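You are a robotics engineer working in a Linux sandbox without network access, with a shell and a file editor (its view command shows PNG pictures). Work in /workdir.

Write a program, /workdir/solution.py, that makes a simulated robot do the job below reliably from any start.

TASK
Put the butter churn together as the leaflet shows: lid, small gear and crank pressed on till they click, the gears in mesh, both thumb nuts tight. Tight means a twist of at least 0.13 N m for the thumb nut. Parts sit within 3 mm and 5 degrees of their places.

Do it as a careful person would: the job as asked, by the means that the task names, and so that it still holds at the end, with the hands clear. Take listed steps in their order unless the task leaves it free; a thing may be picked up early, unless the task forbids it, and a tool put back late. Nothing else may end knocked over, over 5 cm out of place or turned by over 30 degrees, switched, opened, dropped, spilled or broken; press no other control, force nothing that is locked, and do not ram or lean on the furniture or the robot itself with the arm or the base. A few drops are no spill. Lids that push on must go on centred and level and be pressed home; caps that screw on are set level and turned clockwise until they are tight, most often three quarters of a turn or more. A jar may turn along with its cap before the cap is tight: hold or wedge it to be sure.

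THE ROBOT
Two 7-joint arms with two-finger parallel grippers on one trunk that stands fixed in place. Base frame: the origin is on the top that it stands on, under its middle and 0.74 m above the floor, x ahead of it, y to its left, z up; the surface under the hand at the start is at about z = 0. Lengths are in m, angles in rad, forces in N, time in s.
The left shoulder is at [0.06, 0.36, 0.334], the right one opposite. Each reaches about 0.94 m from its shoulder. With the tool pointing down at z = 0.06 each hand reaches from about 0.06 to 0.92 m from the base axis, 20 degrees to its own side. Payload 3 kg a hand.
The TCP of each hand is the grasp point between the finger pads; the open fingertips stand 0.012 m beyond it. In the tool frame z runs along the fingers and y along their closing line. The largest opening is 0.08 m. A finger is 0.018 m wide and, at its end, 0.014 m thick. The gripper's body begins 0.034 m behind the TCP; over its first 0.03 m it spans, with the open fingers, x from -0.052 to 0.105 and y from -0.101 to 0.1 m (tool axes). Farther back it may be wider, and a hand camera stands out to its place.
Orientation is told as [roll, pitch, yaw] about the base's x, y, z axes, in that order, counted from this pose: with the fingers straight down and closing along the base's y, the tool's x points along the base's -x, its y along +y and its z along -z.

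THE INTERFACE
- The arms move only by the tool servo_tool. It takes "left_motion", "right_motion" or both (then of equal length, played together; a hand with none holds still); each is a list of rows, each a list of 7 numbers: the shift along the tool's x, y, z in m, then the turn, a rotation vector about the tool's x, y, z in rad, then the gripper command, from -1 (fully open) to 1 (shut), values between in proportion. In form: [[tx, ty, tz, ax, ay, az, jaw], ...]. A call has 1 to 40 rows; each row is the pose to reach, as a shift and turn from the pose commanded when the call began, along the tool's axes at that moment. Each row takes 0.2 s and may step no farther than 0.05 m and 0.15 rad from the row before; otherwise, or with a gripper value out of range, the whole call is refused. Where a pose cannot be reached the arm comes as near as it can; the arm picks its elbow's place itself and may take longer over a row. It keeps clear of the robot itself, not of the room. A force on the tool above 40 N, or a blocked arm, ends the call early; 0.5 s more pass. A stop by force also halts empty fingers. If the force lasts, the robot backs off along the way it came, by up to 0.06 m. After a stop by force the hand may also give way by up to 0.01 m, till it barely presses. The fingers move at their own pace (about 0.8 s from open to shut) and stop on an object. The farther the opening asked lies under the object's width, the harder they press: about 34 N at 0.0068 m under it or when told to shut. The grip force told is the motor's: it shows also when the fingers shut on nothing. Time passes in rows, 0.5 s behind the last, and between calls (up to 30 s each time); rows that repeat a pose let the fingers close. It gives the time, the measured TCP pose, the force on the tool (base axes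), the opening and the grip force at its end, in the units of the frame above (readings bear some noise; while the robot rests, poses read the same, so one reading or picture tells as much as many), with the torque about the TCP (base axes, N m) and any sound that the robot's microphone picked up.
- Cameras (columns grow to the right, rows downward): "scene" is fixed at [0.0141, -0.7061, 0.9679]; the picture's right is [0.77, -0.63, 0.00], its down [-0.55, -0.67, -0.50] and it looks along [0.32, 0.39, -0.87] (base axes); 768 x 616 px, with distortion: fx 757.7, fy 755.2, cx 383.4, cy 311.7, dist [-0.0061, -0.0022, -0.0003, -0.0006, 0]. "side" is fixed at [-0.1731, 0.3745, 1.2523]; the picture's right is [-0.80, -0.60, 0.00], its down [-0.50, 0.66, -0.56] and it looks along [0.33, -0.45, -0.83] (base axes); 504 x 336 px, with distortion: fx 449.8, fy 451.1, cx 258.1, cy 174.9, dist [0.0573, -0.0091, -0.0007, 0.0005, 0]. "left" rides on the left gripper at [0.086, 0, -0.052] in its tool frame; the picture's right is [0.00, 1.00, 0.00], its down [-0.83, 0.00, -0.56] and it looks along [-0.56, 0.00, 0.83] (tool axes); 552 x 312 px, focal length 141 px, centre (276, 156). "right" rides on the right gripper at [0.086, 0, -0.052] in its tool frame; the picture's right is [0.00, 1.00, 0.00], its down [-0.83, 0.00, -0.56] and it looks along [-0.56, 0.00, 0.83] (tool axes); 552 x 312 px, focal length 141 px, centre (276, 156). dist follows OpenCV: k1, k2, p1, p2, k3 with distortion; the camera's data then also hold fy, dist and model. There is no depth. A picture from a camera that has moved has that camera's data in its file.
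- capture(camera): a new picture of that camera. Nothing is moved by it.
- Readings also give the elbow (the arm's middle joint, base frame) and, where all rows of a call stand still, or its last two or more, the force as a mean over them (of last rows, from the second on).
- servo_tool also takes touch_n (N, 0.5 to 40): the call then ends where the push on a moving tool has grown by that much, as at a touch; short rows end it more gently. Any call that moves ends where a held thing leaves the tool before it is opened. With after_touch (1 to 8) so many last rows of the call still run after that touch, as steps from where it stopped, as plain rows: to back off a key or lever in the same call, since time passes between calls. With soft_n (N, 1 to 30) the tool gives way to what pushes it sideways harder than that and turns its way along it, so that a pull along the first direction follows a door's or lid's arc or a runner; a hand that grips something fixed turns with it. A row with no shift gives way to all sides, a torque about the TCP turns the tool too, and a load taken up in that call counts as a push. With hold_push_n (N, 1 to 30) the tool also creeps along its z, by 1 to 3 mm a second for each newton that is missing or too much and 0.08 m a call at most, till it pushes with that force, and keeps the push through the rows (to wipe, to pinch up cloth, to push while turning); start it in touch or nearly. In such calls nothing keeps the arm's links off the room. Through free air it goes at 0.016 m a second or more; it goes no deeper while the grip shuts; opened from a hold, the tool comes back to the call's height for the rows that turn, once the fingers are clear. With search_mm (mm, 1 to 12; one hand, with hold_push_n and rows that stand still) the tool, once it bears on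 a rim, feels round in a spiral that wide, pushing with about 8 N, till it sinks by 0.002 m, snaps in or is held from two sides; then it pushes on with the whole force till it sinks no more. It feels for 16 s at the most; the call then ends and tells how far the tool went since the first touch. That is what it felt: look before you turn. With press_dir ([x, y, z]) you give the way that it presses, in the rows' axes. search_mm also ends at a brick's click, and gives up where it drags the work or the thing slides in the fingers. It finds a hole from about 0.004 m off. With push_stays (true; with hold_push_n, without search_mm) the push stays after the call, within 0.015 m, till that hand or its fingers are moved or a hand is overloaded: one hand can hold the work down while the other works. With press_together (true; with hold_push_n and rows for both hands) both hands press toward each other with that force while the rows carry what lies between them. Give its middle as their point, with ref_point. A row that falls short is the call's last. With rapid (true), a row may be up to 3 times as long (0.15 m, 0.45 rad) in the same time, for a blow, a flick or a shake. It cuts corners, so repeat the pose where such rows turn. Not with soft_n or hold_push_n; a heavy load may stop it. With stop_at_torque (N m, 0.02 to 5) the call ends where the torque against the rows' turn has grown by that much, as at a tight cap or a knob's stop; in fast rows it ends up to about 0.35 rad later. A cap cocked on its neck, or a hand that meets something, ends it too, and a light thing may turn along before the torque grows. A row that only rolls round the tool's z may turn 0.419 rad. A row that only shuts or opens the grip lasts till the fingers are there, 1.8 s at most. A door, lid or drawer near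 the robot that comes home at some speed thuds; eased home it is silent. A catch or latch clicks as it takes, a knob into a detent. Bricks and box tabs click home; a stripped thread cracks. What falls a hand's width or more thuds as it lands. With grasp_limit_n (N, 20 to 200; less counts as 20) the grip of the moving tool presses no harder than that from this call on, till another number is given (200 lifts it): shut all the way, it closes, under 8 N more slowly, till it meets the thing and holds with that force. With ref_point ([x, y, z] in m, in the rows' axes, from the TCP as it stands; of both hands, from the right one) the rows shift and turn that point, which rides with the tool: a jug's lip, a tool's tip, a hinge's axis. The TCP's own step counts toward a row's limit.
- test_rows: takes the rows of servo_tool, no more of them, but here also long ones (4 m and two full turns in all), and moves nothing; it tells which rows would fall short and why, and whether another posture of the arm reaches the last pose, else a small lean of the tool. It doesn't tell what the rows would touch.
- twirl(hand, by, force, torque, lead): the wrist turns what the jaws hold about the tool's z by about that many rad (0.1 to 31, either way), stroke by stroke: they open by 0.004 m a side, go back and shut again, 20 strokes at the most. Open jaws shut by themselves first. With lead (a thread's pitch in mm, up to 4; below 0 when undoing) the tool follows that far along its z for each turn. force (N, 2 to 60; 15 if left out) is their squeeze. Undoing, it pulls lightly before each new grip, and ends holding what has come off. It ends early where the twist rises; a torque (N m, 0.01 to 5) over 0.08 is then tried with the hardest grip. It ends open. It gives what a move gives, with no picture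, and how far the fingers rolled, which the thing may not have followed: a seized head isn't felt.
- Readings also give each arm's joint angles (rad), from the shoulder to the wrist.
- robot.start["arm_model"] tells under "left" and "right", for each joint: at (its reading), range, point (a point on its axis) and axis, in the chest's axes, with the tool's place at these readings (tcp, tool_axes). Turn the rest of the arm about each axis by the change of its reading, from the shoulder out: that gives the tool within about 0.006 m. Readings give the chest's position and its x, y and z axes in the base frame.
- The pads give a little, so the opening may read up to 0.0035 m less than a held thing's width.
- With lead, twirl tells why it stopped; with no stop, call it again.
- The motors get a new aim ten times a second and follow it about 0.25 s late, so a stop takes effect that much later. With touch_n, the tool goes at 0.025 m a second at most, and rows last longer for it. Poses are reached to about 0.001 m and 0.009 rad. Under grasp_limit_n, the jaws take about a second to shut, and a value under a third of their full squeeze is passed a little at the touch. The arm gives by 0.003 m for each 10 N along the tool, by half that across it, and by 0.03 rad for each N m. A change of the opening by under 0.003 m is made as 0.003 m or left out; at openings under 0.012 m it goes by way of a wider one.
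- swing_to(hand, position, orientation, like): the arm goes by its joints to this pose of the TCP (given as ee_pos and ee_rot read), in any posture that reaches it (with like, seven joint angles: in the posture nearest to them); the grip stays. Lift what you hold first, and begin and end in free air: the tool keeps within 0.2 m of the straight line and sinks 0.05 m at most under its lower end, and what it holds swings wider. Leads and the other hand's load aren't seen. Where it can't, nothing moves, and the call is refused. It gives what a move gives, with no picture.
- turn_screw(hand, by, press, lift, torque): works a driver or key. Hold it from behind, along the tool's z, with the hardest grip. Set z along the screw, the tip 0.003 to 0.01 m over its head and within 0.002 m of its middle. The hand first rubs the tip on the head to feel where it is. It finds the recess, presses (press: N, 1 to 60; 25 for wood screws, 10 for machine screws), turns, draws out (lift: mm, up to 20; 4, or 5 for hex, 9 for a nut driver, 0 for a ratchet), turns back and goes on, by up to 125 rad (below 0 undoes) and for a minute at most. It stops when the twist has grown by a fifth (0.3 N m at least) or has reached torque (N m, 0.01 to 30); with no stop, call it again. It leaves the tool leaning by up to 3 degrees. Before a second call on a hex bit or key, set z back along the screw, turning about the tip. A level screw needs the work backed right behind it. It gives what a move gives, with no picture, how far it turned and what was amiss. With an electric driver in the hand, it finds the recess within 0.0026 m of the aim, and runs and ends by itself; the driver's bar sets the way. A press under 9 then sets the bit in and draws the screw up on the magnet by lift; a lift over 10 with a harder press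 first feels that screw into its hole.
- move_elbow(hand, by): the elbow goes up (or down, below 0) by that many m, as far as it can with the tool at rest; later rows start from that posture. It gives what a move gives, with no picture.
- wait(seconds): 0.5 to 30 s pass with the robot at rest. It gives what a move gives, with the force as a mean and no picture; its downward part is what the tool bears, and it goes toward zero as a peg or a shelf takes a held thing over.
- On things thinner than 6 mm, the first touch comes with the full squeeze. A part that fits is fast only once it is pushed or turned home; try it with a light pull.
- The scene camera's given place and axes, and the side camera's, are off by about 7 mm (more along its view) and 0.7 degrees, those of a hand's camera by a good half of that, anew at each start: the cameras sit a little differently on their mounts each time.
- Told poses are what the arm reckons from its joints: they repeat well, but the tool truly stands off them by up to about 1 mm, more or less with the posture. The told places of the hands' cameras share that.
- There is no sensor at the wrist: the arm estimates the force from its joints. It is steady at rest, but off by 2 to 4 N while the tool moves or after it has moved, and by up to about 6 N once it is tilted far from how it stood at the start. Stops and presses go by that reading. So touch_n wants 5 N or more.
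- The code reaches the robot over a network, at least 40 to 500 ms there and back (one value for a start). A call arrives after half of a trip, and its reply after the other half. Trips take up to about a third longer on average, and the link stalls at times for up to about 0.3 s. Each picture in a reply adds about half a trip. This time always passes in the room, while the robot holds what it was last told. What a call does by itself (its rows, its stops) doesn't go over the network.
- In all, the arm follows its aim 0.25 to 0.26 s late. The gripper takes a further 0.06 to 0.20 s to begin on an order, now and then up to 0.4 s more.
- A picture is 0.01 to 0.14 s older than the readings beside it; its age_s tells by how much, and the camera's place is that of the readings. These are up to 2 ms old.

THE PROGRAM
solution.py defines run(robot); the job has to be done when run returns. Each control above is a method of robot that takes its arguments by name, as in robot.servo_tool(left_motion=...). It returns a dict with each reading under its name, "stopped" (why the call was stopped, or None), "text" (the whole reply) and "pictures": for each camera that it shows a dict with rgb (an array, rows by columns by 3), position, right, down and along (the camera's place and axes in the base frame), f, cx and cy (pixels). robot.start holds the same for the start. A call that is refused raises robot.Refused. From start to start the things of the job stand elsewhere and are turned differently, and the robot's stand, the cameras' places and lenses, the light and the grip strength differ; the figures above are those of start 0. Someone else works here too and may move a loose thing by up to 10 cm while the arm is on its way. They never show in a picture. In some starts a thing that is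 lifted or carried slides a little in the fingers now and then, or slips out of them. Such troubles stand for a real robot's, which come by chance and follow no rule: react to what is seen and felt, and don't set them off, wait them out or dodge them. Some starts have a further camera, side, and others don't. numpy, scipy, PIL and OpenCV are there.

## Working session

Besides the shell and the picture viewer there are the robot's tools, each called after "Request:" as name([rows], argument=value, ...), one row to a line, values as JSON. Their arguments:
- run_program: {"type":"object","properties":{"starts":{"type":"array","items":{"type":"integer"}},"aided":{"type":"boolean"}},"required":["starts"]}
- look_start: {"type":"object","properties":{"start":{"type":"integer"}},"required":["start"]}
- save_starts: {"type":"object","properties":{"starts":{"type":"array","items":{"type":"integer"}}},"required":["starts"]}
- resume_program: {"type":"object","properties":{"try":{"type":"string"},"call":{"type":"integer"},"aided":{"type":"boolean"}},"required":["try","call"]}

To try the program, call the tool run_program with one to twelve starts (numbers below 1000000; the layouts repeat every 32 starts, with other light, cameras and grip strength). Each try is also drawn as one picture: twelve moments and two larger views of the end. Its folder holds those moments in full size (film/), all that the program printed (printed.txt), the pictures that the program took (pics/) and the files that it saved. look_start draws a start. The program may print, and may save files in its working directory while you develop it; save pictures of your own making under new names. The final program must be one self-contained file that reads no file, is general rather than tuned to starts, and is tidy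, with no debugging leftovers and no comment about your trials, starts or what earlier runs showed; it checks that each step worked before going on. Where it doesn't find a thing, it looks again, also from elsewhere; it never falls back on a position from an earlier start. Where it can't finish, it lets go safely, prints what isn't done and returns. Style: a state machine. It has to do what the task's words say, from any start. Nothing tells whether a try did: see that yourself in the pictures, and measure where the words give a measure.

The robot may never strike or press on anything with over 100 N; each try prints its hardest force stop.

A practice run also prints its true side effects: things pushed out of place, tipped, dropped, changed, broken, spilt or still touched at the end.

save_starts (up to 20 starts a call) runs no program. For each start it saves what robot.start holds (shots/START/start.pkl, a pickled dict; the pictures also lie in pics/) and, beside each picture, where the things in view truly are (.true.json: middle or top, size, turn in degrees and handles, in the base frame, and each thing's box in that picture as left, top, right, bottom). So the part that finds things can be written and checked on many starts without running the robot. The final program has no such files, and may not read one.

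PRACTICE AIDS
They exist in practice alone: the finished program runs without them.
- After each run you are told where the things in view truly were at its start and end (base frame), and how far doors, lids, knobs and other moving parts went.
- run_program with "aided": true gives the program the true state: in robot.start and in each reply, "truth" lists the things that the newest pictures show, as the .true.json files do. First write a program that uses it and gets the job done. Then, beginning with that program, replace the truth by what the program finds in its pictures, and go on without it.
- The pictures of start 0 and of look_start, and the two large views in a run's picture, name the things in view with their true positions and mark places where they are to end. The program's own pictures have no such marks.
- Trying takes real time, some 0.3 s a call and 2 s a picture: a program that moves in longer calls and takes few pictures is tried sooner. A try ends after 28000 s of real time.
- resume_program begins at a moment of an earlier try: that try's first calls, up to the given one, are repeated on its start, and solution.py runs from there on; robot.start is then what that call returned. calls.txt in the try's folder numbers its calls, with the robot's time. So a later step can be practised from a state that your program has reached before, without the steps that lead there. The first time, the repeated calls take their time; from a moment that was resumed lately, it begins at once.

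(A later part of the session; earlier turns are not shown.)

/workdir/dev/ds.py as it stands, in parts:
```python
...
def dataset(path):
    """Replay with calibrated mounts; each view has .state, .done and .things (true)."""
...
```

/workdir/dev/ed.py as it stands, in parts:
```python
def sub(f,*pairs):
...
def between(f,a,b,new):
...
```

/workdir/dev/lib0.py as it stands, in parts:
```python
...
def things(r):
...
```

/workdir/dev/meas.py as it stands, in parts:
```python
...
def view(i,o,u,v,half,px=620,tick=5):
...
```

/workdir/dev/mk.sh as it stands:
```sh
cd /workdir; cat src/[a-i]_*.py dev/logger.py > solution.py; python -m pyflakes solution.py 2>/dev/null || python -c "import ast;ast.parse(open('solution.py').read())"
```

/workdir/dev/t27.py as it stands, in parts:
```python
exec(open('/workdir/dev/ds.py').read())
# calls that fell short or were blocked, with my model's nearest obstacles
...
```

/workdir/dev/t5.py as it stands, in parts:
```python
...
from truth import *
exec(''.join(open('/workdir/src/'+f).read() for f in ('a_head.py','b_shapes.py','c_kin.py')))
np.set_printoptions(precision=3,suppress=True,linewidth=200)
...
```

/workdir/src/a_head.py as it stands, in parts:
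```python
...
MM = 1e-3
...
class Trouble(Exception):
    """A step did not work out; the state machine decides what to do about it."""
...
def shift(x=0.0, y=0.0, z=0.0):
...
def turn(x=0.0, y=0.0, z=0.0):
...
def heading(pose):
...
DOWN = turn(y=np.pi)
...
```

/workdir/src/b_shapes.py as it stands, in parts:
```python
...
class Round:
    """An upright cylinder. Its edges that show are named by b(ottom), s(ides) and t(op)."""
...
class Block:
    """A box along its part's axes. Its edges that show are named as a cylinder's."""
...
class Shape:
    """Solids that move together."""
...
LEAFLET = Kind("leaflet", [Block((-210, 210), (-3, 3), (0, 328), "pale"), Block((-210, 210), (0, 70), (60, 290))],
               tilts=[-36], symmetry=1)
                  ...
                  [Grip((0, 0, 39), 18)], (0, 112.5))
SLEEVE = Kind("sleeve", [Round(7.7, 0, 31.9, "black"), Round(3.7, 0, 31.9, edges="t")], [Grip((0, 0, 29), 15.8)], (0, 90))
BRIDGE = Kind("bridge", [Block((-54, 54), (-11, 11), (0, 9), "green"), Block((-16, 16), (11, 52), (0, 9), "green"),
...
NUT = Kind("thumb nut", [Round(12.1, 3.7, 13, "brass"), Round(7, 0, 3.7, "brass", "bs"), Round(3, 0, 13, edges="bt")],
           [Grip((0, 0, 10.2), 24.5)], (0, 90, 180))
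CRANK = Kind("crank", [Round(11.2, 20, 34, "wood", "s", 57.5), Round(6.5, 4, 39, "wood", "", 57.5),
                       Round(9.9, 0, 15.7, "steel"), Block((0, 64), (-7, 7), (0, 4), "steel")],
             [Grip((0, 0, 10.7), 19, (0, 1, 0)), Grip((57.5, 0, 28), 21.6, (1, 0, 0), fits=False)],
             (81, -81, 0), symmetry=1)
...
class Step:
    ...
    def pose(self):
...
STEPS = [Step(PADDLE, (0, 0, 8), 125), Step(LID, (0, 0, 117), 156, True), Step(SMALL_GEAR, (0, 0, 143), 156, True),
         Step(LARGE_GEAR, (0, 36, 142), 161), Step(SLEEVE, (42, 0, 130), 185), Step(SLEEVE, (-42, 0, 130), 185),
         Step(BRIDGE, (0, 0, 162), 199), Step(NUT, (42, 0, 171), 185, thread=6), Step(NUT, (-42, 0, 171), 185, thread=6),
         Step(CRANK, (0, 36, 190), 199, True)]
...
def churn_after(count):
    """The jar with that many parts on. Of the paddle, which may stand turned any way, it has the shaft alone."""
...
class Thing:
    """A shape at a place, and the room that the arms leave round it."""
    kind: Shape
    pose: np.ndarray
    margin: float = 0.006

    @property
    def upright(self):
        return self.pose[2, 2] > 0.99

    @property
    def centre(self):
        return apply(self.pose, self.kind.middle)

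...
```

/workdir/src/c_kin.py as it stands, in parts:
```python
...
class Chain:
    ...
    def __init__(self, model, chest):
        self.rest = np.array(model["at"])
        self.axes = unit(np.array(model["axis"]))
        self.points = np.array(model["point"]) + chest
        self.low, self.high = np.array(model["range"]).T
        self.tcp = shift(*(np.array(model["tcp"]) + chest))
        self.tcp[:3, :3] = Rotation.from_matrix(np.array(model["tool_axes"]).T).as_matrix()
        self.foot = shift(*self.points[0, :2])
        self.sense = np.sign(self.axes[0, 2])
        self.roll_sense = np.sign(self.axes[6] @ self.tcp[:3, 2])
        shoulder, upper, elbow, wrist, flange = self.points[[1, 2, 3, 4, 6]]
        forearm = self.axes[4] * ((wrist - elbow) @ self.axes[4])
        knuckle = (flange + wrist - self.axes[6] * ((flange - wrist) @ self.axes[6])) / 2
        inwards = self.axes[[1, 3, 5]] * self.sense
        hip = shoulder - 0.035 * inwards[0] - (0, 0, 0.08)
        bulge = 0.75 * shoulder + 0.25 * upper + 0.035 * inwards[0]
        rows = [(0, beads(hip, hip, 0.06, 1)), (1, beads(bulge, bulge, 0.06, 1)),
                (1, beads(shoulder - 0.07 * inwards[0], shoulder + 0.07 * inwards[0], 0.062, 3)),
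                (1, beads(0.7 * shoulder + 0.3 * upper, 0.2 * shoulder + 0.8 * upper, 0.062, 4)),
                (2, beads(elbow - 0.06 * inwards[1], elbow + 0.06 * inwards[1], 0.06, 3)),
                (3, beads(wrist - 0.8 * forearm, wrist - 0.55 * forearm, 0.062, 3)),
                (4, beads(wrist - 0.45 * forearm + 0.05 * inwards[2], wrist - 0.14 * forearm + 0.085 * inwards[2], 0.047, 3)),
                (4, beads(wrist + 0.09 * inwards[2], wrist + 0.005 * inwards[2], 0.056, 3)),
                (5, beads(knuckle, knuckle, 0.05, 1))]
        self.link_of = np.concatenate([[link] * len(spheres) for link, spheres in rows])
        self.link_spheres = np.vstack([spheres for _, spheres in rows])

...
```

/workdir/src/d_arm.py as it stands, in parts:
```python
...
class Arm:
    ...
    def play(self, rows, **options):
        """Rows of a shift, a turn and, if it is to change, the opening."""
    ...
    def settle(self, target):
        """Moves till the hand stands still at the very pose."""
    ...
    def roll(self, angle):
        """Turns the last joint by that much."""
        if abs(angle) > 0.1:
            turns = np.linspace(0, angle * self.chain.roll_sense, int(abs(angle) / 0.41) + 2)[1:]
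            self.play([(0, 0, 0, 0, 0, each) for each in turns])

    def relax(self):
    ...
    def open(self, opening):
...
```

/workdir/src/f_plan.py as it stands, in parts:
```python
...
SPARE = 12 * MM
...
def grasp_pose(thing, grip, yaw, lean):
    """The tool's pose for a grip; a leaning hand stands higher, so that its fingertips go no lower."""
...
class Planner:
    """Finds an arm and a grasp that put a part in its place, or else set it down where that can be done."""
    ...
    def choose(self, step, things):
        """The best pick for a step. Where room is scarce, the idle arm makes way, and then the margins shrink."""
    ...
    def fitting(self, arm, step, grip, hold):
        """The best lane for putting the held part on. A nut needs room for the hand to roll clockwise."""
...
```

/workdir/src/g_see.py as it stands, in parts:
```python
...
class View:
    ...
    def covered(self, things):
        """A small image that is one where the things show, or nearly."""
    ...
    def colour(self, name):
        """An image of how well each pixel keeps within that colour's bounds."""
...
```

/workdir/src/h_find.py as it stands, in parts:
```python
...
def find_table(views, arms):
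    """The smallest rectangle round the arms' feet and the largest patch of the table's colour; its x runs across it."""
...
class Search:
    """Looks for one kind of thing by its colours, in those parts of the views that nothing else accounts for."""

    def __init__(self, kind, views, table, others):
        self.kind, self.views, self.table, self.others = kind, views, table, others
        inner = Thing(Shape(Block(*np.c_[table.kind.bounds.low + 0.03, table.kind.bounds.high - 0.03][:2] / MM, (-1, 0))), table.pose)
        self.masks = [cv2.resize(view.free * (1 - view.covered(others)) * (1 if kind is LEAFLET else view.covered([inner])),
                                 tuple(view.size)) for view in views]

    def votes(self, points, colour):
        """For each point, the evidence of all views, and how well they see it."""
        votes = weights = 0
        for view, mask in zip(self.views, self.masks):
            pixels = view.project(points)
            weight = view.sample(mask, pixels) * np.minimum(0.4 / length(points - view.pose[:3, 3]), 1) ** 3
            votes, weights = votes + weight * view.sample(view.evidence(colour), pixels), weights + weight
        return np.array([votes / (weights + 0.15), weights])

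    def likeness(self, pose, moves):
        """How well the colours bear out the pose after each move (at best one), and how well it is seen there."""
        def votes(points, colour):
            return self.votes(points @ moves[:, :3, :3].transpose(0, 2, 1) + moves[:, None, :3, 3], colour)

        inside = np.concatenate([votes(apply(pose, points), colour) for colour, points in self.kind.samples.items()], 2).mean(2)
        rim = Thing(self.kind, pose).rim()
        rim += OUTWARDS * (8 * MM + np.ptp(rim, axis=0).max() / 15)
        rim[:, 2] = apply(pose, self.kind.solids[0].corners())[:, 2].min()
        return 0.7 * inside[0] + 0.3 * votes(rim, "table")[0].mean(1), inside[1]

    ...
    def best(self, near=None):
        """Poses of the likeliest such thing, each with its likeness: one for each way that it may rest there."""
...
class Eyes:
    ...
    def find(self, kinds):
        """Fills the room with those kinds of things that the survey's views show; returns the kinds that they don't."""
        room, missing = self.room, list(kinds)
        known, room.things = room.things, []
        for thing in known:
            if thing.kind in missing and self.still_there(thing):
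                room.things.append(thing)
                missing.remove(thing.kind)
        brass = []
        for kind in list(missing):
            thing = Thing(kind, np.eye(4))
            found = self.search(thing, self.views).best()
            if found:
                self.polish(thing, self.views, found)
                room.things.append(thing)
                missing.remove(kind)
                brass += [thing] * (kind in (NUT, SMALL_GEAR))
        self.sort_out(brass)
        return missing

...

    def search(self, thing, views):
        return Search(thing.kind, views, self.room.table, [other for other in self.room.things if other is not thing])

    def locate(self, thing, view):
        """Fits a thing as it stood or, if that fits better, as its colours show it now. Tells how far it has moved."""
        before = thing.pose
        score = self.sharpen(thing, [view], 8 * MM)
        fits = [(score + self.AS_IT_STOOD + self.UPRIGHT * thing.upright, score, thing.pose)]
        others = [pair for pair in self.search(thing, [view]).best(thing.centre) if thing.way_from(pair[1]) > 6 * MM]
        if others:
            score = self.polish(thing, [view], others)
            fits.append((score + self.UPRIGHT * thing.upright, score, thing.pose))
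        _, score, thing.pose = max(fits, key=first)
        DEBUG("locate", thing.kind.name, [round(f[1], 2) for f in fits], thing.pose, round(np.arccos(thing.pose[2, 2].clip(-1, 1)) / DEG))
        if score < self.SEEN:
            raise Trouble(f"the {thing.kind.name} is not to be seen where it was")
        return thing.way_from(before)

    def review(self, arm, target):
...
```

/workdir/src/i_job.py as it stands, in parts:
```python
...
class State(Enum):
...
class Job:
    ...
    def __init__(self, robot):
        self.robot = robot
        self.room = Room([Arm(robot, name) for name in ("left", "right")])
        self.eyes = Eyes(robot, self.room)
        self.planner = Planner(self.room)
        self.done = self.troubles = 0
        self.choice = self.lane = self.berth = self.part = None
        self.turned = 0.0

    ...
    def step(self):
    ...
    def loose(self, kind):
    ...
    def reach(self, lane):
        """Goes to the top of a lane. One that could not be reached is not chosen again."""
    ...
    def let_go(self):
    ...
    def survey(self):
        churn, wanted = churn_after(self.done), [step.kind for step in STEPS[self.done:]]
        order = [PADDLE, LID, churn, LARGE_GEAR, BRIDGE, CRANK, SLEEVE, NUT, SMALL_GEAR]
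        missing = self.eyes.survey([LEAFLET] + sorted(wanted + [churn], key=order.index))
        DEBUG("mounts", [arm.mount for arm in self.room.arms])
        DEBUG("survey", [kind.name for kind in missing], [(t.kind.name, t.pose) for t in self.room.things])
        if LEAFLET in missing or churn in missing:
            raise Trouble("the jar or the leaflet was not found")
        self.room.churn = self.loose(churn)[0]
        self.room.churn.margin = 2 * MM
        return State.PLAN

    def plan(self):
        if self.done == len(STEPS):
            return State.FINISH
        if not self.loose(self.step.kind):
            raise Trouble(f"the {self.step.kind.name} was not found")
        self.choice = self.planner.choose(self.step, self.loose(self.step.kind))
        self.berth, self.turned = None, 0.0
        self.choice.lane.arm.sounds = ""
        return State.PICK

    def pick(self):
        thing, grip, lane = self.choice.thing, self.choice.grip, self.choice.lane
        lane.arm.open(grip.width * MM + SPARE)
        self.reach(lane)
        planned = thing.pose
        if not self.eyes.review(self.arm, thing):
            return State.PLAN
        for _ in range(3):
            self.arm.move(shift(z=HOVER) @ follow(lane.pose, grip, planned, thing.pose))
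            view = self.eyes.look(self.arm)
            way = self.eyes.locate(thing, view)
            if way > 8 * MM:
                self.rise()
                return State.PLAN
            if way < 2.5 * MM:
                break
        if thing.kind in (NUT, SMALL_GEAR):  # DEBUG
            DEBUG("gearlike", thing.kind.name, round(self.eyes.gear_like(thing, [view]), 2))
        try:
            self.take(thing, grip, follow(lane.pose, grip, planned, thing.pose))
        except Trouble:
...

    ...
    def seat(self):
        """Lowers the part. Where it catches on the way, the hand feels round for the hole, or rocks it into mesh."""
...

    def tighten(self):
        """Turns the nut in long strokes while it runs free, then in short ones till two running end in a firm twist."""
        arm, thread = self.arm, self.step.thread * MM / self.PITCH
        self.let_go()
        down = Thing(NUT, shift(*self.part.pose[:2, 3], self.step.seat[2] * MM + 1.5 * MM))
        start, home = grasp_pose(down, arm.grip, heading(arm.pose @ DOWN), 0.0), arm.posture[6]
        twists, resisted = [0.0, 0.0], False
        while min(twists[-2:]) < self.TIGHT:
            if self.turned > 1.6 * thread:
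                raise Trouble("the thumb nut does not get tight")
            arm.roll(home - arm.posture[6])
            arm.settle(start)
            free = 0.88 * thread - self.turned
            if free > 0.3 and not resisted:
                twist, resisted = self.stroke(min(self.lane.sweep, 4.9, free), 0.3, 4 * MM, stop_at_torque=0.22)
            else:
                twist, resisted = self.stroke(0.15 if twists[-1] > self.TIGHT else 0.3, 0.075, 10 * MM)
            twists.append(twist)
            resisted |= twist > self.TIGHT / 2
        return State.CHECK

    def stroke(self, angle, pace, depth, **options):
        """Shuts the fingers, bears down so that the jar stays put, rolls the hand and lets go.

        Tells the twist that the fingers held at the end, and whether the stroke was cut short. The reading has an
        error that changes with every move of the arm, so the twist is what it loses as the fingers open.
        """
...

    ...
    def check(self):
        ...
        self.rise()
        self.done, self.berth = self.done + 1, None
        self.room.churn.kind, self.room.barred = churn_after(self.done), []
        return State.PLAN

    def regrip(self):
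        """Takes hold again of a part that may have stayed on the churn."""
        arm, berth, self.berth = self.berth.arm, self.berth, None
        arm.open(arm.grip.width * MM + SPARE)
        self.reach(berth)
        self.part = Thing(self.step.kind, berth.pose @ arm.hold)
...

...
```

```bash
cd /workdir; cat > /tmp/e2.py <<'E'
exec(open('/workdir/dev/ed.py').read())
between('i_job.py','    def tighten(self):','    def stroke(self','''    def tighten(self):
        """Turns the nut in long strokes while it runs free, then in short ones till two running end in a firm twist."""
        arm, sweep, thread = self.arm, min(self.lane.sweep, 4.9), self.step.thread * MM / self.PITCH
        self.let_go()
        down = Thing(NUT, shift(*self.part.pose[:2, 3], (self.step.seat[2] + 1.5) * MM))
        start = grasp_pose(down, arm.grip, heading(arm.pose @ DOWN), 0.0)
        twists, resisted, mark = [0.0, 0.0], False, self.turned
        while min(twists[-2:]) < self.TIGHT:
            if self.turned > 1.6 * thread:
                raise Trouble("the thumb nut does not get tight")
            free = 0 if resisted else 0.88 * thread - self.turned
            angle = min(sweep, free) if free > 0.4 else 0.15 if twists[-1] > self.TIGHT else 0.35
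            if self.turned - mark + angle > sweep:
                arm.roll(mark - self.turned)
                mark = self.turned
            arm.settle(start @ turn(z=self.turned - mark))
            if free > 0.4:
                twist, stopped = self.stroke(angle, 0.3, 4 * MM, stop_at_torque=0.22)
            else:
                twist, stopped = self.stroke(angle, 0.075, 10 * MM)
            twists.append(twist)
            resisted = stopped or twist > 0.6 * self.TIGHT
        return State.CHECK

''')
sub('d_arm.py','''        """Turns the last joint by that much."""
        if abs(angle) > 0.1:
            turns = np.linspace(0, angle * self.chain.roll_sense, int(abs(angle) / 0.41) + 2)[1:]
            self.play([(0, 0, 0, 0, 0, each) for each in turns])
''','''        self.play([(0, 0, 0, 0, 0, each) for each in np.linspace(0, angle, int(abs(angle) / 0.41) + 2)[1:]])
''')
sub('c_kin.py','''        self.roll_sense = np.sign(self.axes[6] @ self.tcp[:3, 2])
''','')
sub('b_shapes.py','Round(3.7, 0, 31.9, edges="t")','Round(3.7, 0, 31.9, edges="bt")',
 '''    """A shape at a place, and the room that the arms leave round it."""
    kind: Shape
    pose: np.ndarray
    margin: float = 0.006
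''','''    """A shape at a place, the room that the arms leave round it, and how often the eyes have revised how it rests."""
    kind: Shape
    pose: np.ndarray
    margin: float = 0.006
    revisions: int = 0
''')
sub('h_find.py','''        fits = [(score + self.AS_IT_STOOD + self.UPRIGHT * thing.upright, score, thing.pose)]
''','''        fits = [(score + self.AS_IT_STOOD * (1 + thing.revisions) + self.UPRIGHT * thing.upright, score, thing.pose)]
''','''            raise Trouble(f"the {thing.kind.name} is not to be seen where it was")
''','''            raise Trouble(f"the {thing.kind.name} is not to be seen where it was")
        thing.revisions += thing.pose[:3, 2] @ before[:3, 2] < 0.7
''','''    """Looks for one kind of thing by its colours, in those parts of the views that nothing else accounts for."""

    def __init__(self, kind, views, table, others):
        self.kind, self.views, self.table, self.others = kind, views, table, others
        inner = Thing(Shape(Block(*np.c_[table.kind.bounds.low + 0.03, table.kind.bounds.high - 0.03][:2] / MM, (-1, 0))), table.pose)
        self.masks = [cv2.resize(view.free * (1 - view.covered(others)) * (1 if kind is LEAFLET else view.covered([inner])),
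                                 tuple(view.size)) for view in views]
''','''    """Looks for one kind of thing by its colours, in those parts of the views that nothing else accounts for.

    The table's wooden border and what lies behind it can mislead, so that strip is searched only if asked for.
    """

    def __init__(self, kind, views, table, others, border=False):
        self.kind, self.views, self.table, self.others = kind, views, table, others
        self.masks = [self.mask(view, border) for view in views]

    def mask(self, view, border):
        def top(inset, height):
            x, y = self.table.kind.bounds.high[:2] / MM - inset
            slab = Thing(Shape(Block((-x, x), (-y, y), (-1, height))), self.table.pose)
            return cv2.resize(view.covered([slab]), tuple(view.size))

        area = 1 if self.kind is LEAFLET else top(30, 0)
        if border:
            area = np.maximum(area, top(-5, 25) * (1 - view.colour("wood")))
        return area * cv2.resize(view.free * (1 - view.covered(self.others)), tuple(view.size))
''','''            found = self.search(thing, self.views).best()
''','''            found = self.search(thing, self.views).best() or self.search(thing, self.views, border=True).best()
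''','''    def search(self, thing, views):
        return Search(thing.kind, views, self.room.table, [other for other in self.room.things if other is not thing])
''','''    def search(self, thing, views, border=False):
        others = [other for other in self.room.things if other is not thing]
        return Search(thing.kind, views, self.room.table, others, border)
''')
sub('i_job.py','self.choice = self.lane = self.berth = self.part = None','self.choice = self.lane = self.berth = self.last_berth = self.part = None',
'''        self.room.churn.margin = 2 * MM
        return State.PLAN
''','''        self.room.churn.margin = 2 * MM
        if self.step.kind in missing and self.last_berth:
            self.berth, self.last_berth = self.last_berth, None
            return State.REGRIP
        return State.PLAN
''','''        self.reach(lane)
        self.berth = lane
''','''        self.reach(lane)
        self.berth = self.last_berth = lane
''','''        self.done, self.berth = self.done + 1, None
''','''        self.done, self.berth, self.last_berth = self.done + 1, None, None
''','''        """Takes hold again of a part that may have stayed on the churn."""
        arm, berth, self.berth = self.berth.arm, self.berth, None
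        arm.open(arm.grip.width * MM + SPARE)
''','''        """Takes hold again of a part that may have stayed on the churn; a round one from whichever side is best."""
        arm, berth, self.berth = self.berth.arm, self.berth, None
        arm.open(arm.grip.width * MM + SPARE)
        if not self.step.kind.symmetry:
            berth = self.planner.fitting(arm, self.step, arm.grip, arm.hold) or berth
''','''        if not self.loose(self.step.kind):
            raise''','''        if not self.loose(self.step.kind):
            self.troubles += 2
            raise''')
E
python /tmp/e2.py; cat > dev/t31.py <<'E'
exec(open('/workdir/dev/ds.py').read())
R=dataset('runs/024_start105'); E=R.eyes; room=R.room
def DEBUG(*w): print(*w)
for lo,hi in((221,266),(274,310)):
    vs=[v for v in R.views if v.state=='SURVEY' and lo<v.n<hi]
    room.table=find_table(E.first+vs,R.arms); E.views=vs; room.things=[]
    t0=time.time(); print([k.name for k in E.find([LEAFLET,churn_after(7),CRANK,NUT,NUT])],time.time()-t0)
    for t in room.things: print(t.kind.name,t.centre,t.pose[:3,2])
    for v in vs: v.__dict__.pop('slopes',None); v.evidences={}
print([(t.kind.name,t.centre,t.pose[:3,2]) for v in vs for t in v.things if t.kind is NUT and t.centre[0]>.7][:1])
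room.floor=0; room.churn=room.things[1]; P=Planner(room); nut=max(room.things,key=lambda t:t.centre[0]*(t.kind is NUT))
pickle.dump((room.table,[(t.kind.name,t.pose) for t in room.things]),open('/tmp/st105.pkl','wb')) if 0 else None
try:
    t0=time.time(); p=P.choose(STEPS[7],[nut]); print(p.lane.arm.name,p.lane.pose,room.leeway)
except Trouble as e: print(e,time.time()-t0)
E
export OMP_NUM_THREADS=1; timeout 550 python dev/t31.py
```

```text
polish leaflet [(36, 1.0, 1.3)]
polish churn [(0, 1.17, 1.49), (0, 0.91, 1.23), (0, 0.73, 1.04), (0, 0.7, 1.02)]
polish crank [(81, 1.42, 1.89)]
polish thumb nut [(0, 1.58, 2.15), (180, 1.3, 1.74), (90, 1.02, 1.44), (90, 0.95, 1.37)]
polish thumb nut [(0, 0.84, 1.29), (90, 0.84, 1.21), (90, 0.82, 1.18), (180, 0.81, 1.15)]
[] 23.466504096984863
leaflet [ 0.7 -0.2  0.1] [0.6 0.  0.8]
churn [ 0.4 -0.2  0.1] [0. 0. 1.]
crank [ 0.4 -0.4  0. ] [-1.   0.   0.2]
thumb nut [ 0.2 -0.4  0. ] [0. 0. 1.]
thumb nut [ 0.8 -0.5  0. ] [0. 0. 1.]
polish leaflet [(36, 0.99, 1.28)]
polish churn [(0, 1.23, 1.53), (0, 0.89, 1.2), (0, 0.84, 1.15), (0, 0.73, 1.03)]
polish crank [(81, 1.41, 1.88)]
polish thumb nut [(0, 1.64, 2.21), (180, 1.31, 1.75), (90, 1.05, 1.49), (90, 1.02, 1.46)]
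polish thumb nut [(0, 1.06, 1.52), (90, 1.01, 1.37), (180, 0.95, 1.28), (90, 0.0, 0.37)]
[] 20.362379550933838
leaflet [ 0.7 -0.2  0.1] [0.6 0.  0.8]
churn [ 0.4 -0.2  0.1] [0. 0. 1.]
crank [ 0.4 -0.4  0. ] [-1.   0.   0.2]
thumb nut [ 0.2 -0.4  0. ] [0. 0. 1.]
thumb nut [ 0.8 -0.5  0. ] [0. 0. 1.]
[('thumb nut', array([ 0.8, -0.5,  0. ]), array([-1. ,  0.3,  0. ]))]
right [[ 0.6  0.3  0.8  0.8]
 [ 0.2 -1.   0.2 -0.5]
 [ 0.8  0.  -0.6  0. ]
 [ 0.   0.   0.   1. ]] 0.006
```

```bash
cd /workdir && ls && ls src dev runs && wc -l src/* && bash dev/mk.sh && wc -l solution.py
```

```text
dev
pics
runs
shots
solution.py
src
start0
dev:
a.png
aid.py
b.png
ba.py
cal.py
cam.py
col.py
contacts.pkl
ds.py
ed.py
ex1.py
ex10.py
ex11.py
ex12.py
ex13.py
ex2.py
ex3.py
ex4.py
ex5.py
ex6.py
ex7.py
ex8.py
ex9.py
fing.pkl
fing.py
fing2.py
fing3.py
fing4.py
fing5.py
fingV.pkl
fitmast.py
fitmast2.py
fitmast3.py
fitmast4.py
held.py
kin.py
lay.py
lay2.py
lib0.py
load.py
logger.py
m.png
m0.png
m1.png
m2.png
m3.png
meas.py
meas2.py
meas3.py
mk.sh
mont.py
ov.py
plantest.py
prof.py
prof2.py
pt.sh
runlog.py
show.py
sim.py
sv1.py
t1.py
t10.py
t11.py
t12.py
t13.py
t14.py
t15.py
t16.py
t17.py
t18.py
t19.py
t2.py
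t20.py
t21.py
t22.py
t23.py
t24.py
t25.py
t26.py
t27.py
t28.py
t29.py
t3.py
t30.py
t31.py
t4.py
t5.py
t6.py
t7.py
t8.py
t9.py
tab.py
tab2.py
tab3.py
tables.pkl
tones.pkl
tones.py
truth.py

runs:
003_start0
004_start0
005_start0
005_start32
006_start0
006_start32
007_start28
008_start28
009_start28
010_start28
011_start28
012_start28
013_start28
014_start28
015_start12
015_start19
015_start28
015_start5
016_start28
017_start12
017_start19
017_start28
017_start5
018_start33
018_start38
018_start39
018_start44
019_start32
019_start34
019_start41
019_start45
019_start47
019_start53
019_start57
019_start58
020_start37
020_start51
020_start60
021_start37
021_start51
021_start60
022_start32
022_start35
022_start37
022_start40
022_start51
022_start60
023_start64
023_start66
023_start67
023_start68
023_start69
023_start70
023_start71
023_start73
023_start74
023_start75
023_start77
023_start78
024_start102
024_start105
024_start108
024_start90
024_start93
024_start97
025_start102

src:
a_head.py
b_shapes.py
c_kin.py
d_arm.py
e_room.py
f_plan.py
g_see.py
h_find.py
i_job.py
   91 src/a_head.py
  286 src/b_shapes.py
  120 src/c_kin.py
  116 src/d_arm.py
  169 src/e_room.py
  219 src/f_plan.py
  175 src/g_see.py
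  326 src/h_find.py
  390 src/i_job.py
 1892 total
1920 solution.py
```

```bash
cd /workdir && cat src/i_job.py
```

```text
# ---------------------------------------------------------------- the job

class State(Enum):
    START = auto()
    SURVEY = auto()
    PLAN = auto()
    PICK = auto()
    STAGE = auto()
    AIM = auto()
    SEAT = auto()
    PRESS = auto()
    MAKE_ROOM = auto()
    TIGHTEN = auto()
    CHECK = auto()
    REGRIP = auto()
    RECOVER = auto()
    FINISH = auto()
    END = auto()


class Job:
    """The state machine. Each state is the method of its name, which returns the next state."""

    MOST_TROUBLES = 12
    MOST_STATES = 400
    TIGHT = 0.16
    PITCH = 1 * MM / (2 * np.pi)

    def __init__(self, robot):
        self.robot = robot
        self.room = Room([Arm(robot, name) for name in ("left", "right")])
        self.eyes = Eyes(robot, self.room)
        self.planner = Planner(self.room)
        self.done = self.troubles = 0
        self.choice = self.lane = self.berth = self.last_berth = self.part = None
        self.turned = 0.0

    def run(self):
        state = State.START
        for count in range(self.MOST_STATES):
            DEBUG("state", state.name, self.done)
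            try:
                state = getattr(self, state.name.lower())()
            except Blocked as trouble:
                DEBUG("blocked", str(trouble))
                self.troubles += 0.2
                retry = {State.PICK: State.PLAN, State.AIM: State.AIM, State.STAGE: State.STAGE}
                state = retry.get(state, State.RECOVER) if self.troubles < self.MOST_TROUBLES else State.RECOVER
            except (Trouble, self.robot.Refused) as trouble:
                print(f"{state.name.lower()}: {trouble}")
                self.troubles += 1
                state = State.RECOVER
            if state is State.END or self.troubles > self.MOST_TROUBLES + 3:
                break
        left = [step.kind.name for step in STEPS[self.done:]]
        print("Not done: " + ", ".join(left) if left else "The butter churn is put together.")

    @property
    def step(self):
        return STEPS[self.done]

    @property
    def arm(self):
        return self.lane.arm

    def loose(self, kind):
        return [thing for thing in self.room.things if thing.kind is kind]

    def reach(self, lane):
        """Goes to the top of a lane. One that could not be reached is not chosen again."""
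        self.room.barred.append(lane)
        self.room.travel(lane.arm, lane.posture)
        self.lane = lane
        lane.arm.move(lane.top)
        self.room.barred.pop()

    def rise(self):
        """Goes straight up to the height of the lane's top."""
        self.arm.move(shift(z=max(self.lane.top[2, 3] - self.arm.pose[2, 3], 0)) @ self.arm.pose)

    def seat_for(self, pose):
        """The step's place on the churn; a part that may be turned any way stays turned as it is."""
        seat = self.room.churn.pose @ self.step.pose()
        return seat if self.step.kind is BRIDGE else shift(*seat[:3, 3]) @ turn(z=heading(pose))

    def goal(self, rise=0.0):
        """The tool's pose with the held part that high above its place."""
        return shift(z=rise) @ self.seat_for(self.arm.pose @ self.arm.hold) @ inverse(self.arm.hold)

    def height(self):
        """How high the held part is above its place."""
        return (self.arm.pose @ self.arm.hold)[2, 3] - self.step.seat[2] * MM

    def let_go(self):
        self.part = Thing(self.arm.load.kind, self.arm.pose @ self.arm.hold)
        self.arm.relax()
        self.arm.open(self.arm.grip.width * MM + SPARE)

    def take(self, thing, grip, pose):
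        """Comes down to a thing and shuts the fingers, which draw it to their middle."""
        arm = self.arm
        arm.settle(shift(z=0.025) @ pose)
        touched = arm.probe(pose, 9, 4 * MM)
        if arm.miss(pose) > (2.5 if touched else 4) * MM:
            raise Trouble(f"the hand did not get down to the {thing.kind.name}")
        arm.shut()
        hold = inverse(arm.pose) @ thing.pose
        arm.hold, arm.grip = shift(y=-apply(hold, np.array(grip.point) * MM)[1]) @ hold, grip
        DEBUG("take", round(arm.gap / MM, 1), (arm.hold[:3, 3] / MM).round(1))
        if abs(arm.gap - grip.width * MM) > 3 * MM:
            raise Trouble(f"the fingers did not close on the {thing.kind.name}")
        arm.load = thing

    # ------------------------------------------------------------ states

    def start(self):
        room = self.room
        room.table = find_table(self.eyes.first, room.arms)
        for arm in room.arms:
            if arm.pose[2, 3] < 0.33:
                arm.move(shift(z=0.34 - arm.pose[2, 3]) @ arm.pose)
            arm.parked = arm.posture
        for arm in room.arms[::-1]:
            room.park(arm, room.table.pose[:3, 3])
        return State.SURVEY

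    def survey(self):
        churn, wanted = churn_after(self.done), [step.kind for step in STEPS[self.done:]]
        order = [PADDLE, LID, churn, LARGE_GEAR, BRIDGE, CRANK, SLEEVE, NUT, SMALL_GEAR]
        missing = self.eyes.survey([LEAFLET] + sorted(wanted + [churn], key=order.index))
        DEBUG("mounts", [arm.mount for arm in self.room.arms])
        DEBUG("survey", [kind.name for kind in missing], [(t.kind.name, t.pose) for t in self.room.things])
        if LEAFLET in missing or churn in missing:
            raise Trouble("the jar or the leaflet was not found")
        self.room.churn = self.loose(churn)[0]
        self.room.churn.margin = 2 * MM
        if self.step.kind in missing and self.last_berth:
            self.berth, self.last_berth = self.last_berth, None
            return State.REGRIP
        return State.PLAN

    def plan(self):
        if self.done == len(STEPS):
            return State.FINISH
        if not self.loose(self.step.kind):
            self.troubles += 2
            raise Trouble(f"the {self.step.kind.name} was not found")
        self.choice = self.planner.choose(self.step, self.loose(self.step.kind))
        self.berth, self.turned = None, 0.0
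        self.choice.lane.arm.sounds = ""
        return State.PICK

    def pick(self):
        thing, grip, lane = self.choice.thing, self.choice.grip, self.choice.lane
        lane.arm.open(grip.width * MM + SPARE)
        self.reach(lane)
        planned = thing.pose
        if not self.eyes.review(self.arm, thing):
            return State.PLAN
        for _ in range(3):
            self.arm.move(shift(z=HOVER) @ follow(lane.pose, grip, planned, thing.pose))
            view = self.eyes.look(self.arm)
            way = self.eyes.locate(thing, view)
            if way > 8 * MM:
                self.rise()
                return State.PLAN
            if way < 2.5 * MM:
                break
        if thing.kind in (NUT, SMALL_GEAR):  # DEBUG
            DEBUG("gearlike", thing.kind.name, round(self.eyes.gear_like(thing, [view]), 2))
        try:
            self.take(thing, grip, follow(lane.pose, grip, planned, thing.pose))
        except Trouble:
            self.eyes.doubt(thing, view)
            raise
        self.choice.lane.pose = self.arm.pose
        self.room.things.remove(thing)
        self.rise()
        return State.AIM if self.choice.direct else State.STAGE

    def stage(self):
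        """Stands the held part up where it can be taken for its step."""
        arm = self.arm
        self.eyes.measure_hold(arm, self.eyes.look(arm))
        lane = self.planner.staging(arm, self.step, arm.grip, arm.hold)
        if lane is None:
            raise Trouble(f"there is no place to stand the {self.step.kind.name}")
        self.reach(lane)
        if not self.eyes.review(arm, None):
            return State.STAGE
        self.set_down(lane.pose)
        thing = self.part
        thing.pose = shift(*thing.centre[:2]) @ turn(z=heading(thing.pose)) @ shift(*-thing.kind.middle[:2])
        self.room.things.append(thing)
        self.rise()
        return State.PLAN

    def set_down(self, pose):
        self.arm.move(shift(z=0.025) @ pose)
        if not self.arm.probe(shift(z=-0.012) @ pose, 6, 2 * MM):
            raise Trouble("the table was not felt under the part")
        self.let_go()

    def aim(self):
        """Brings the held part over its place, by looking at both in the same picture."""
        arm, step, churn = self.arm, self.step, self.room.churn
        lane = self.planner.fitting(arm, step, arm.grip, arm.hold)
        if lane is None:
            return State.STAGE
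        self.reach(lane)
        self.berth = self.last_berth = lane
        if not self.eyes.review(arm, churn):
            return State.AIM
        rise = (step.entry - step.seat[2]) * MM + LOOK_RISE
        for _ in range(3):
            arm.settle(self.goal(rise))
            view = self.eyes.look(arm)
            self.eyes.measure_hold(arm, view)
            if self.eyes.locate(churn, view) > 8 * MM:
                self.rise()
                return State.AIM
            DEBUG("aim", ((self.goal(rise) - arm.pose)[:3, 3] / MM).round(1))
            if arm.miss(self.goal(rise)) < 1.5 * MM:
                arm.settle(self.goal(rise - 0.01))
                return State.SEAT
        raise Trouble(f"the {step.kind.name} does not stay put in the fingers")

    def seat(self):
        """Lowers the part. Where it catches on the way, the hand feels round for the hole, or rocks it into mesh."""
        arm, step = self.arm, self.step
        rock = [(0, 0, 0, 0, 0, angle) for angle in 0.05 * np.r_[1:4, 4:-4:-1, -4:1]]
        for width in (4, 4, 6, 8, None):
            arm.probe(shift(z=-self.height() - 7 * MM) @ arm.pose, 10, 2.5 * MM)
            DEBUG("seat", step.kind.name, round(self.height() / MM, 1), round(arm.push))
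            if self.height() < -5 * MM:
                self.berth = None
                raise Trouble(f"the churn is not under the {step.kind.name}")
            if self.height() < (step.thread + 3.5) * MM:
                return State.PRESS if step.clicks else State.TIGHTEN if step.thread else State.CHECK
            if step.kind is LARGE_GEAR and self.height() < 12 * MM:
                arm.play(rock, hold_push_n=6)
            elif width:
                arm.play([np.zeros(6)] * 3, hold_push_n=6, search_mm=width)
            arm.relax()
        raise Trouble(f"the {step.kind.name} does not go on")

    def press(self):
        arm = self.arm
        for force in (28, 35, 39):
            if "snap" not in arm.sounds:
                arm.relax()
                arm.probe(shift(z=-0.02) @ arm.pose, force, MM)
                DEBUG("press", round(self.height() / MM, 1), round(arm.push), arm.sounds)
        if "snap" not in arm.sounds:
            raise Trouble(f"the {self.step.kind.name} did not click")
        return State.MAKE_ROOM if self.step.kind is LID else State.CHECK

    def make_room(self):
        """Slides the churn a little by its lid, if a part stands too close beside it to be taken."""
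        arm, churn = self.arm, self.room.churn
        arm.relax()
        churn.pose = shift(*churn.pose[:3, 3]) @ turn(z=heading(arm.pose @ arm.hold))
        slide, before = self.planner.way_out(arm), arm.pose
        if slide is not None:
            arm.probe(slide @ before, 15, 4 * MM)
            churn.pose = shift(*(arm.pose - before)[:2, 3]) @ churn.pose
        return State.CHECK

    def tighten(self):
        """Turns the nut in long strokes while it runs free, then in short ones till two running end in a firm twist."""
        arm, sweep, thread = self.arm, min(self.lane.sweep, 4.9), self.step.thread * MM / self.PITCH
        self.let_go()
        down = Thing(NUT, shift(*self.part.pose[:2, 3], (self.step.seat[2] + 1.5) * MM))
        start = grasp_pose(down, arm.grip, heading(arm.pose @ DOWN), 0.0)
        twists, resisted, mark = [0.0, 0.0], False, self.turned
        while min(twists[-2:]) < self.TIGHT:
            if self.turned > 1.6 * thread:
                raise Trouble("the thumb nut does not get tight")
            free = 0 if resisted else 0.88 * thread - self.turned
            angle = min(sweep, free) if free > 0.4 else 0.15 if twists[-1] > self.TIGHT else 0.35
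            if self.turned - mark + angle > sweep:
                arm.roll(mark - self.turned)
                mark = self.turned
            arm.settle(start @ turn(z=self.turned - mark))
            if free > 0.4:
                twist, stopped = self.stroke(angle, 0.3, 4 * MM, stop_at_torque=0.22)
            else:
                twist, stopped = self.stroke(angle, 0.075, 10 * MM)
            twists.append(twist)
            resisted = stopped or twist > 0.6 * self.TIGHT
        return State.CHECK

    def stroke(self, angle, pace, depth, **options):
        """Shuts the fingers, bears down so that the jar stays put, rolls the hand and lets go.

        Tells the twist that the fingers held at the end, and whether the stroke was cut short. The reading has an
        error that changes with every move of the arm, so the twist is what it loses as the fingers open.
        """
        arm, before = self.arm, self.arm.posture[6]
        rolls = np.linspace(0, angle, int(angle / pace) + 2)
        stopped = arm.play([(0, 0, 0, 0, 0, 0, 0.0)] + [(0, 0, depth, 0, 0, roll) for roll in rolls], **options)
        self.turned += abs(arm.posture[6] - before)
        gap, twist = arm.gap, arm.twist
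        DEBUG("push", round(arm.push), round(arm.pose[2, 3] / MM, 1))
        arm.open(arm.grip.width * MM + SPARE)
        twist -= arm.twist
        DEBUG("stroke", round(self.turned, 1), stopped, round(twist, 2), round(gap / MM, 1), round(arm.pose[2, 3] / MM, 1))
        if not stopped:
            arm.play([(0, 0, -depth, 0, 0, 0)])
        if abs(gap - arm.grip.width * MM) > 2 * MM:
            raise Trouble("the thumb nut is not between the fingers")
        return twist, stopped

    def inspect(self):
        """Looks at the churn from above the part's place, and tells how high the part sits there.

        The lid gives the churn its heading, and the twist on a nut may have turned it.
        """
        step, churn = self.step, self.room.churn
        view = self.eyes.look(self.arm)
        if step.kind is LID:
            churn.pose = shift(*churn.pose[:3, 3]) @ turn(z=heading(self.part.pose))
        turns = np.array([0, -12, -24] if step.thread else [0]) * DEG
        starts = [(0.0, churn.turned(angle, self.part.centre)) for angle in turns]
        before, churn.kind = churn.kind, churn_after(self.done + 1)
        score = self.eyes.polish(churn, [view], starts, 6 * MM)
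        churn.kind = before
        self.part.pose = self.seat_for(self.part.pose)
        height = self.eyes.height_of(self.part, view)
        if height is None or score < Eyes.SEEN:
            raise Trouble(f"the {step.kind.name} does not show in its place")
        return height

    def check(self):
        """Lets go, and looks whether the part sits in its place."""
        if self.arm.load:
            self.let_go()
        self.arm.move(shift(z=0.04) @ self.arm.pose)
        if self.inspect() > 2.8 * MM:
            raise Trouble(f"the {self.step.kind.name} sits too high")
        self.rise()
        self.done, self.berth, self.last_berth = self.done + 1, None, None
        self.room.churn.kind, self.room.barred = churn_after(self.done), []
        return State.PLAN

    def regrip(self):
        """Takes hold again of a part that may have stayed on the churn; a round one from whichever side is best."""
        arm, berth, self.berth = self.berth.arm, self.berth, None
        arm.open(arm.grip.width * MM + SPARE)
        if not self.step.kind.symmetry:
            berth = self.planner.fitting(arm, self.step, arm.grip, arm.hold) or berth
        self.reach(berth)
        self.part = Thing(self.step.kind, berth.pose @ arm.hold)
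        arm.move(self.goal(0.06))
        height = max(self.inspect(), 0.0)
        self.part.pose = shift(z=height) @ self.part.pose
        self.berth = berth
        self.take(self.part, arm.grip, self.goal(height))
        return State.SEAT

    def recover(self):
        """Frees the hand: a part that is nearly home stays there, any other goes back to where it was taken."""
        if self.lane:
            arm = self.arm
            if arm.load and arm.gap < 3 * MM:
                arm.load = None
            else:
                self.room.barred.append(self.lane)
            if arm.load and not (self.berth and self.height() < 8 * MM):
                arm.grip, self.berth = replace(arm.grip, width=arm.gap / MM), None
                self.rise()
                self.reach(self.choice.lane)
                self.set_down(self.choice.lane.pose)
            arm.open(arm.gap + SPARE)
            self.rise()
            self.lane = None
        if self.troubles >= self.MOST_TROUBLES or self.done == len(STEPS):
            return State.FINISH
        return State.REGRIP if self.berth else State.SURVEY

    def finish(self):
        for arm in self.room.arms:
            self.room.swing(arm, arm.parked)
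        return State.END


def run(robot):
    Job(robot).run()
```

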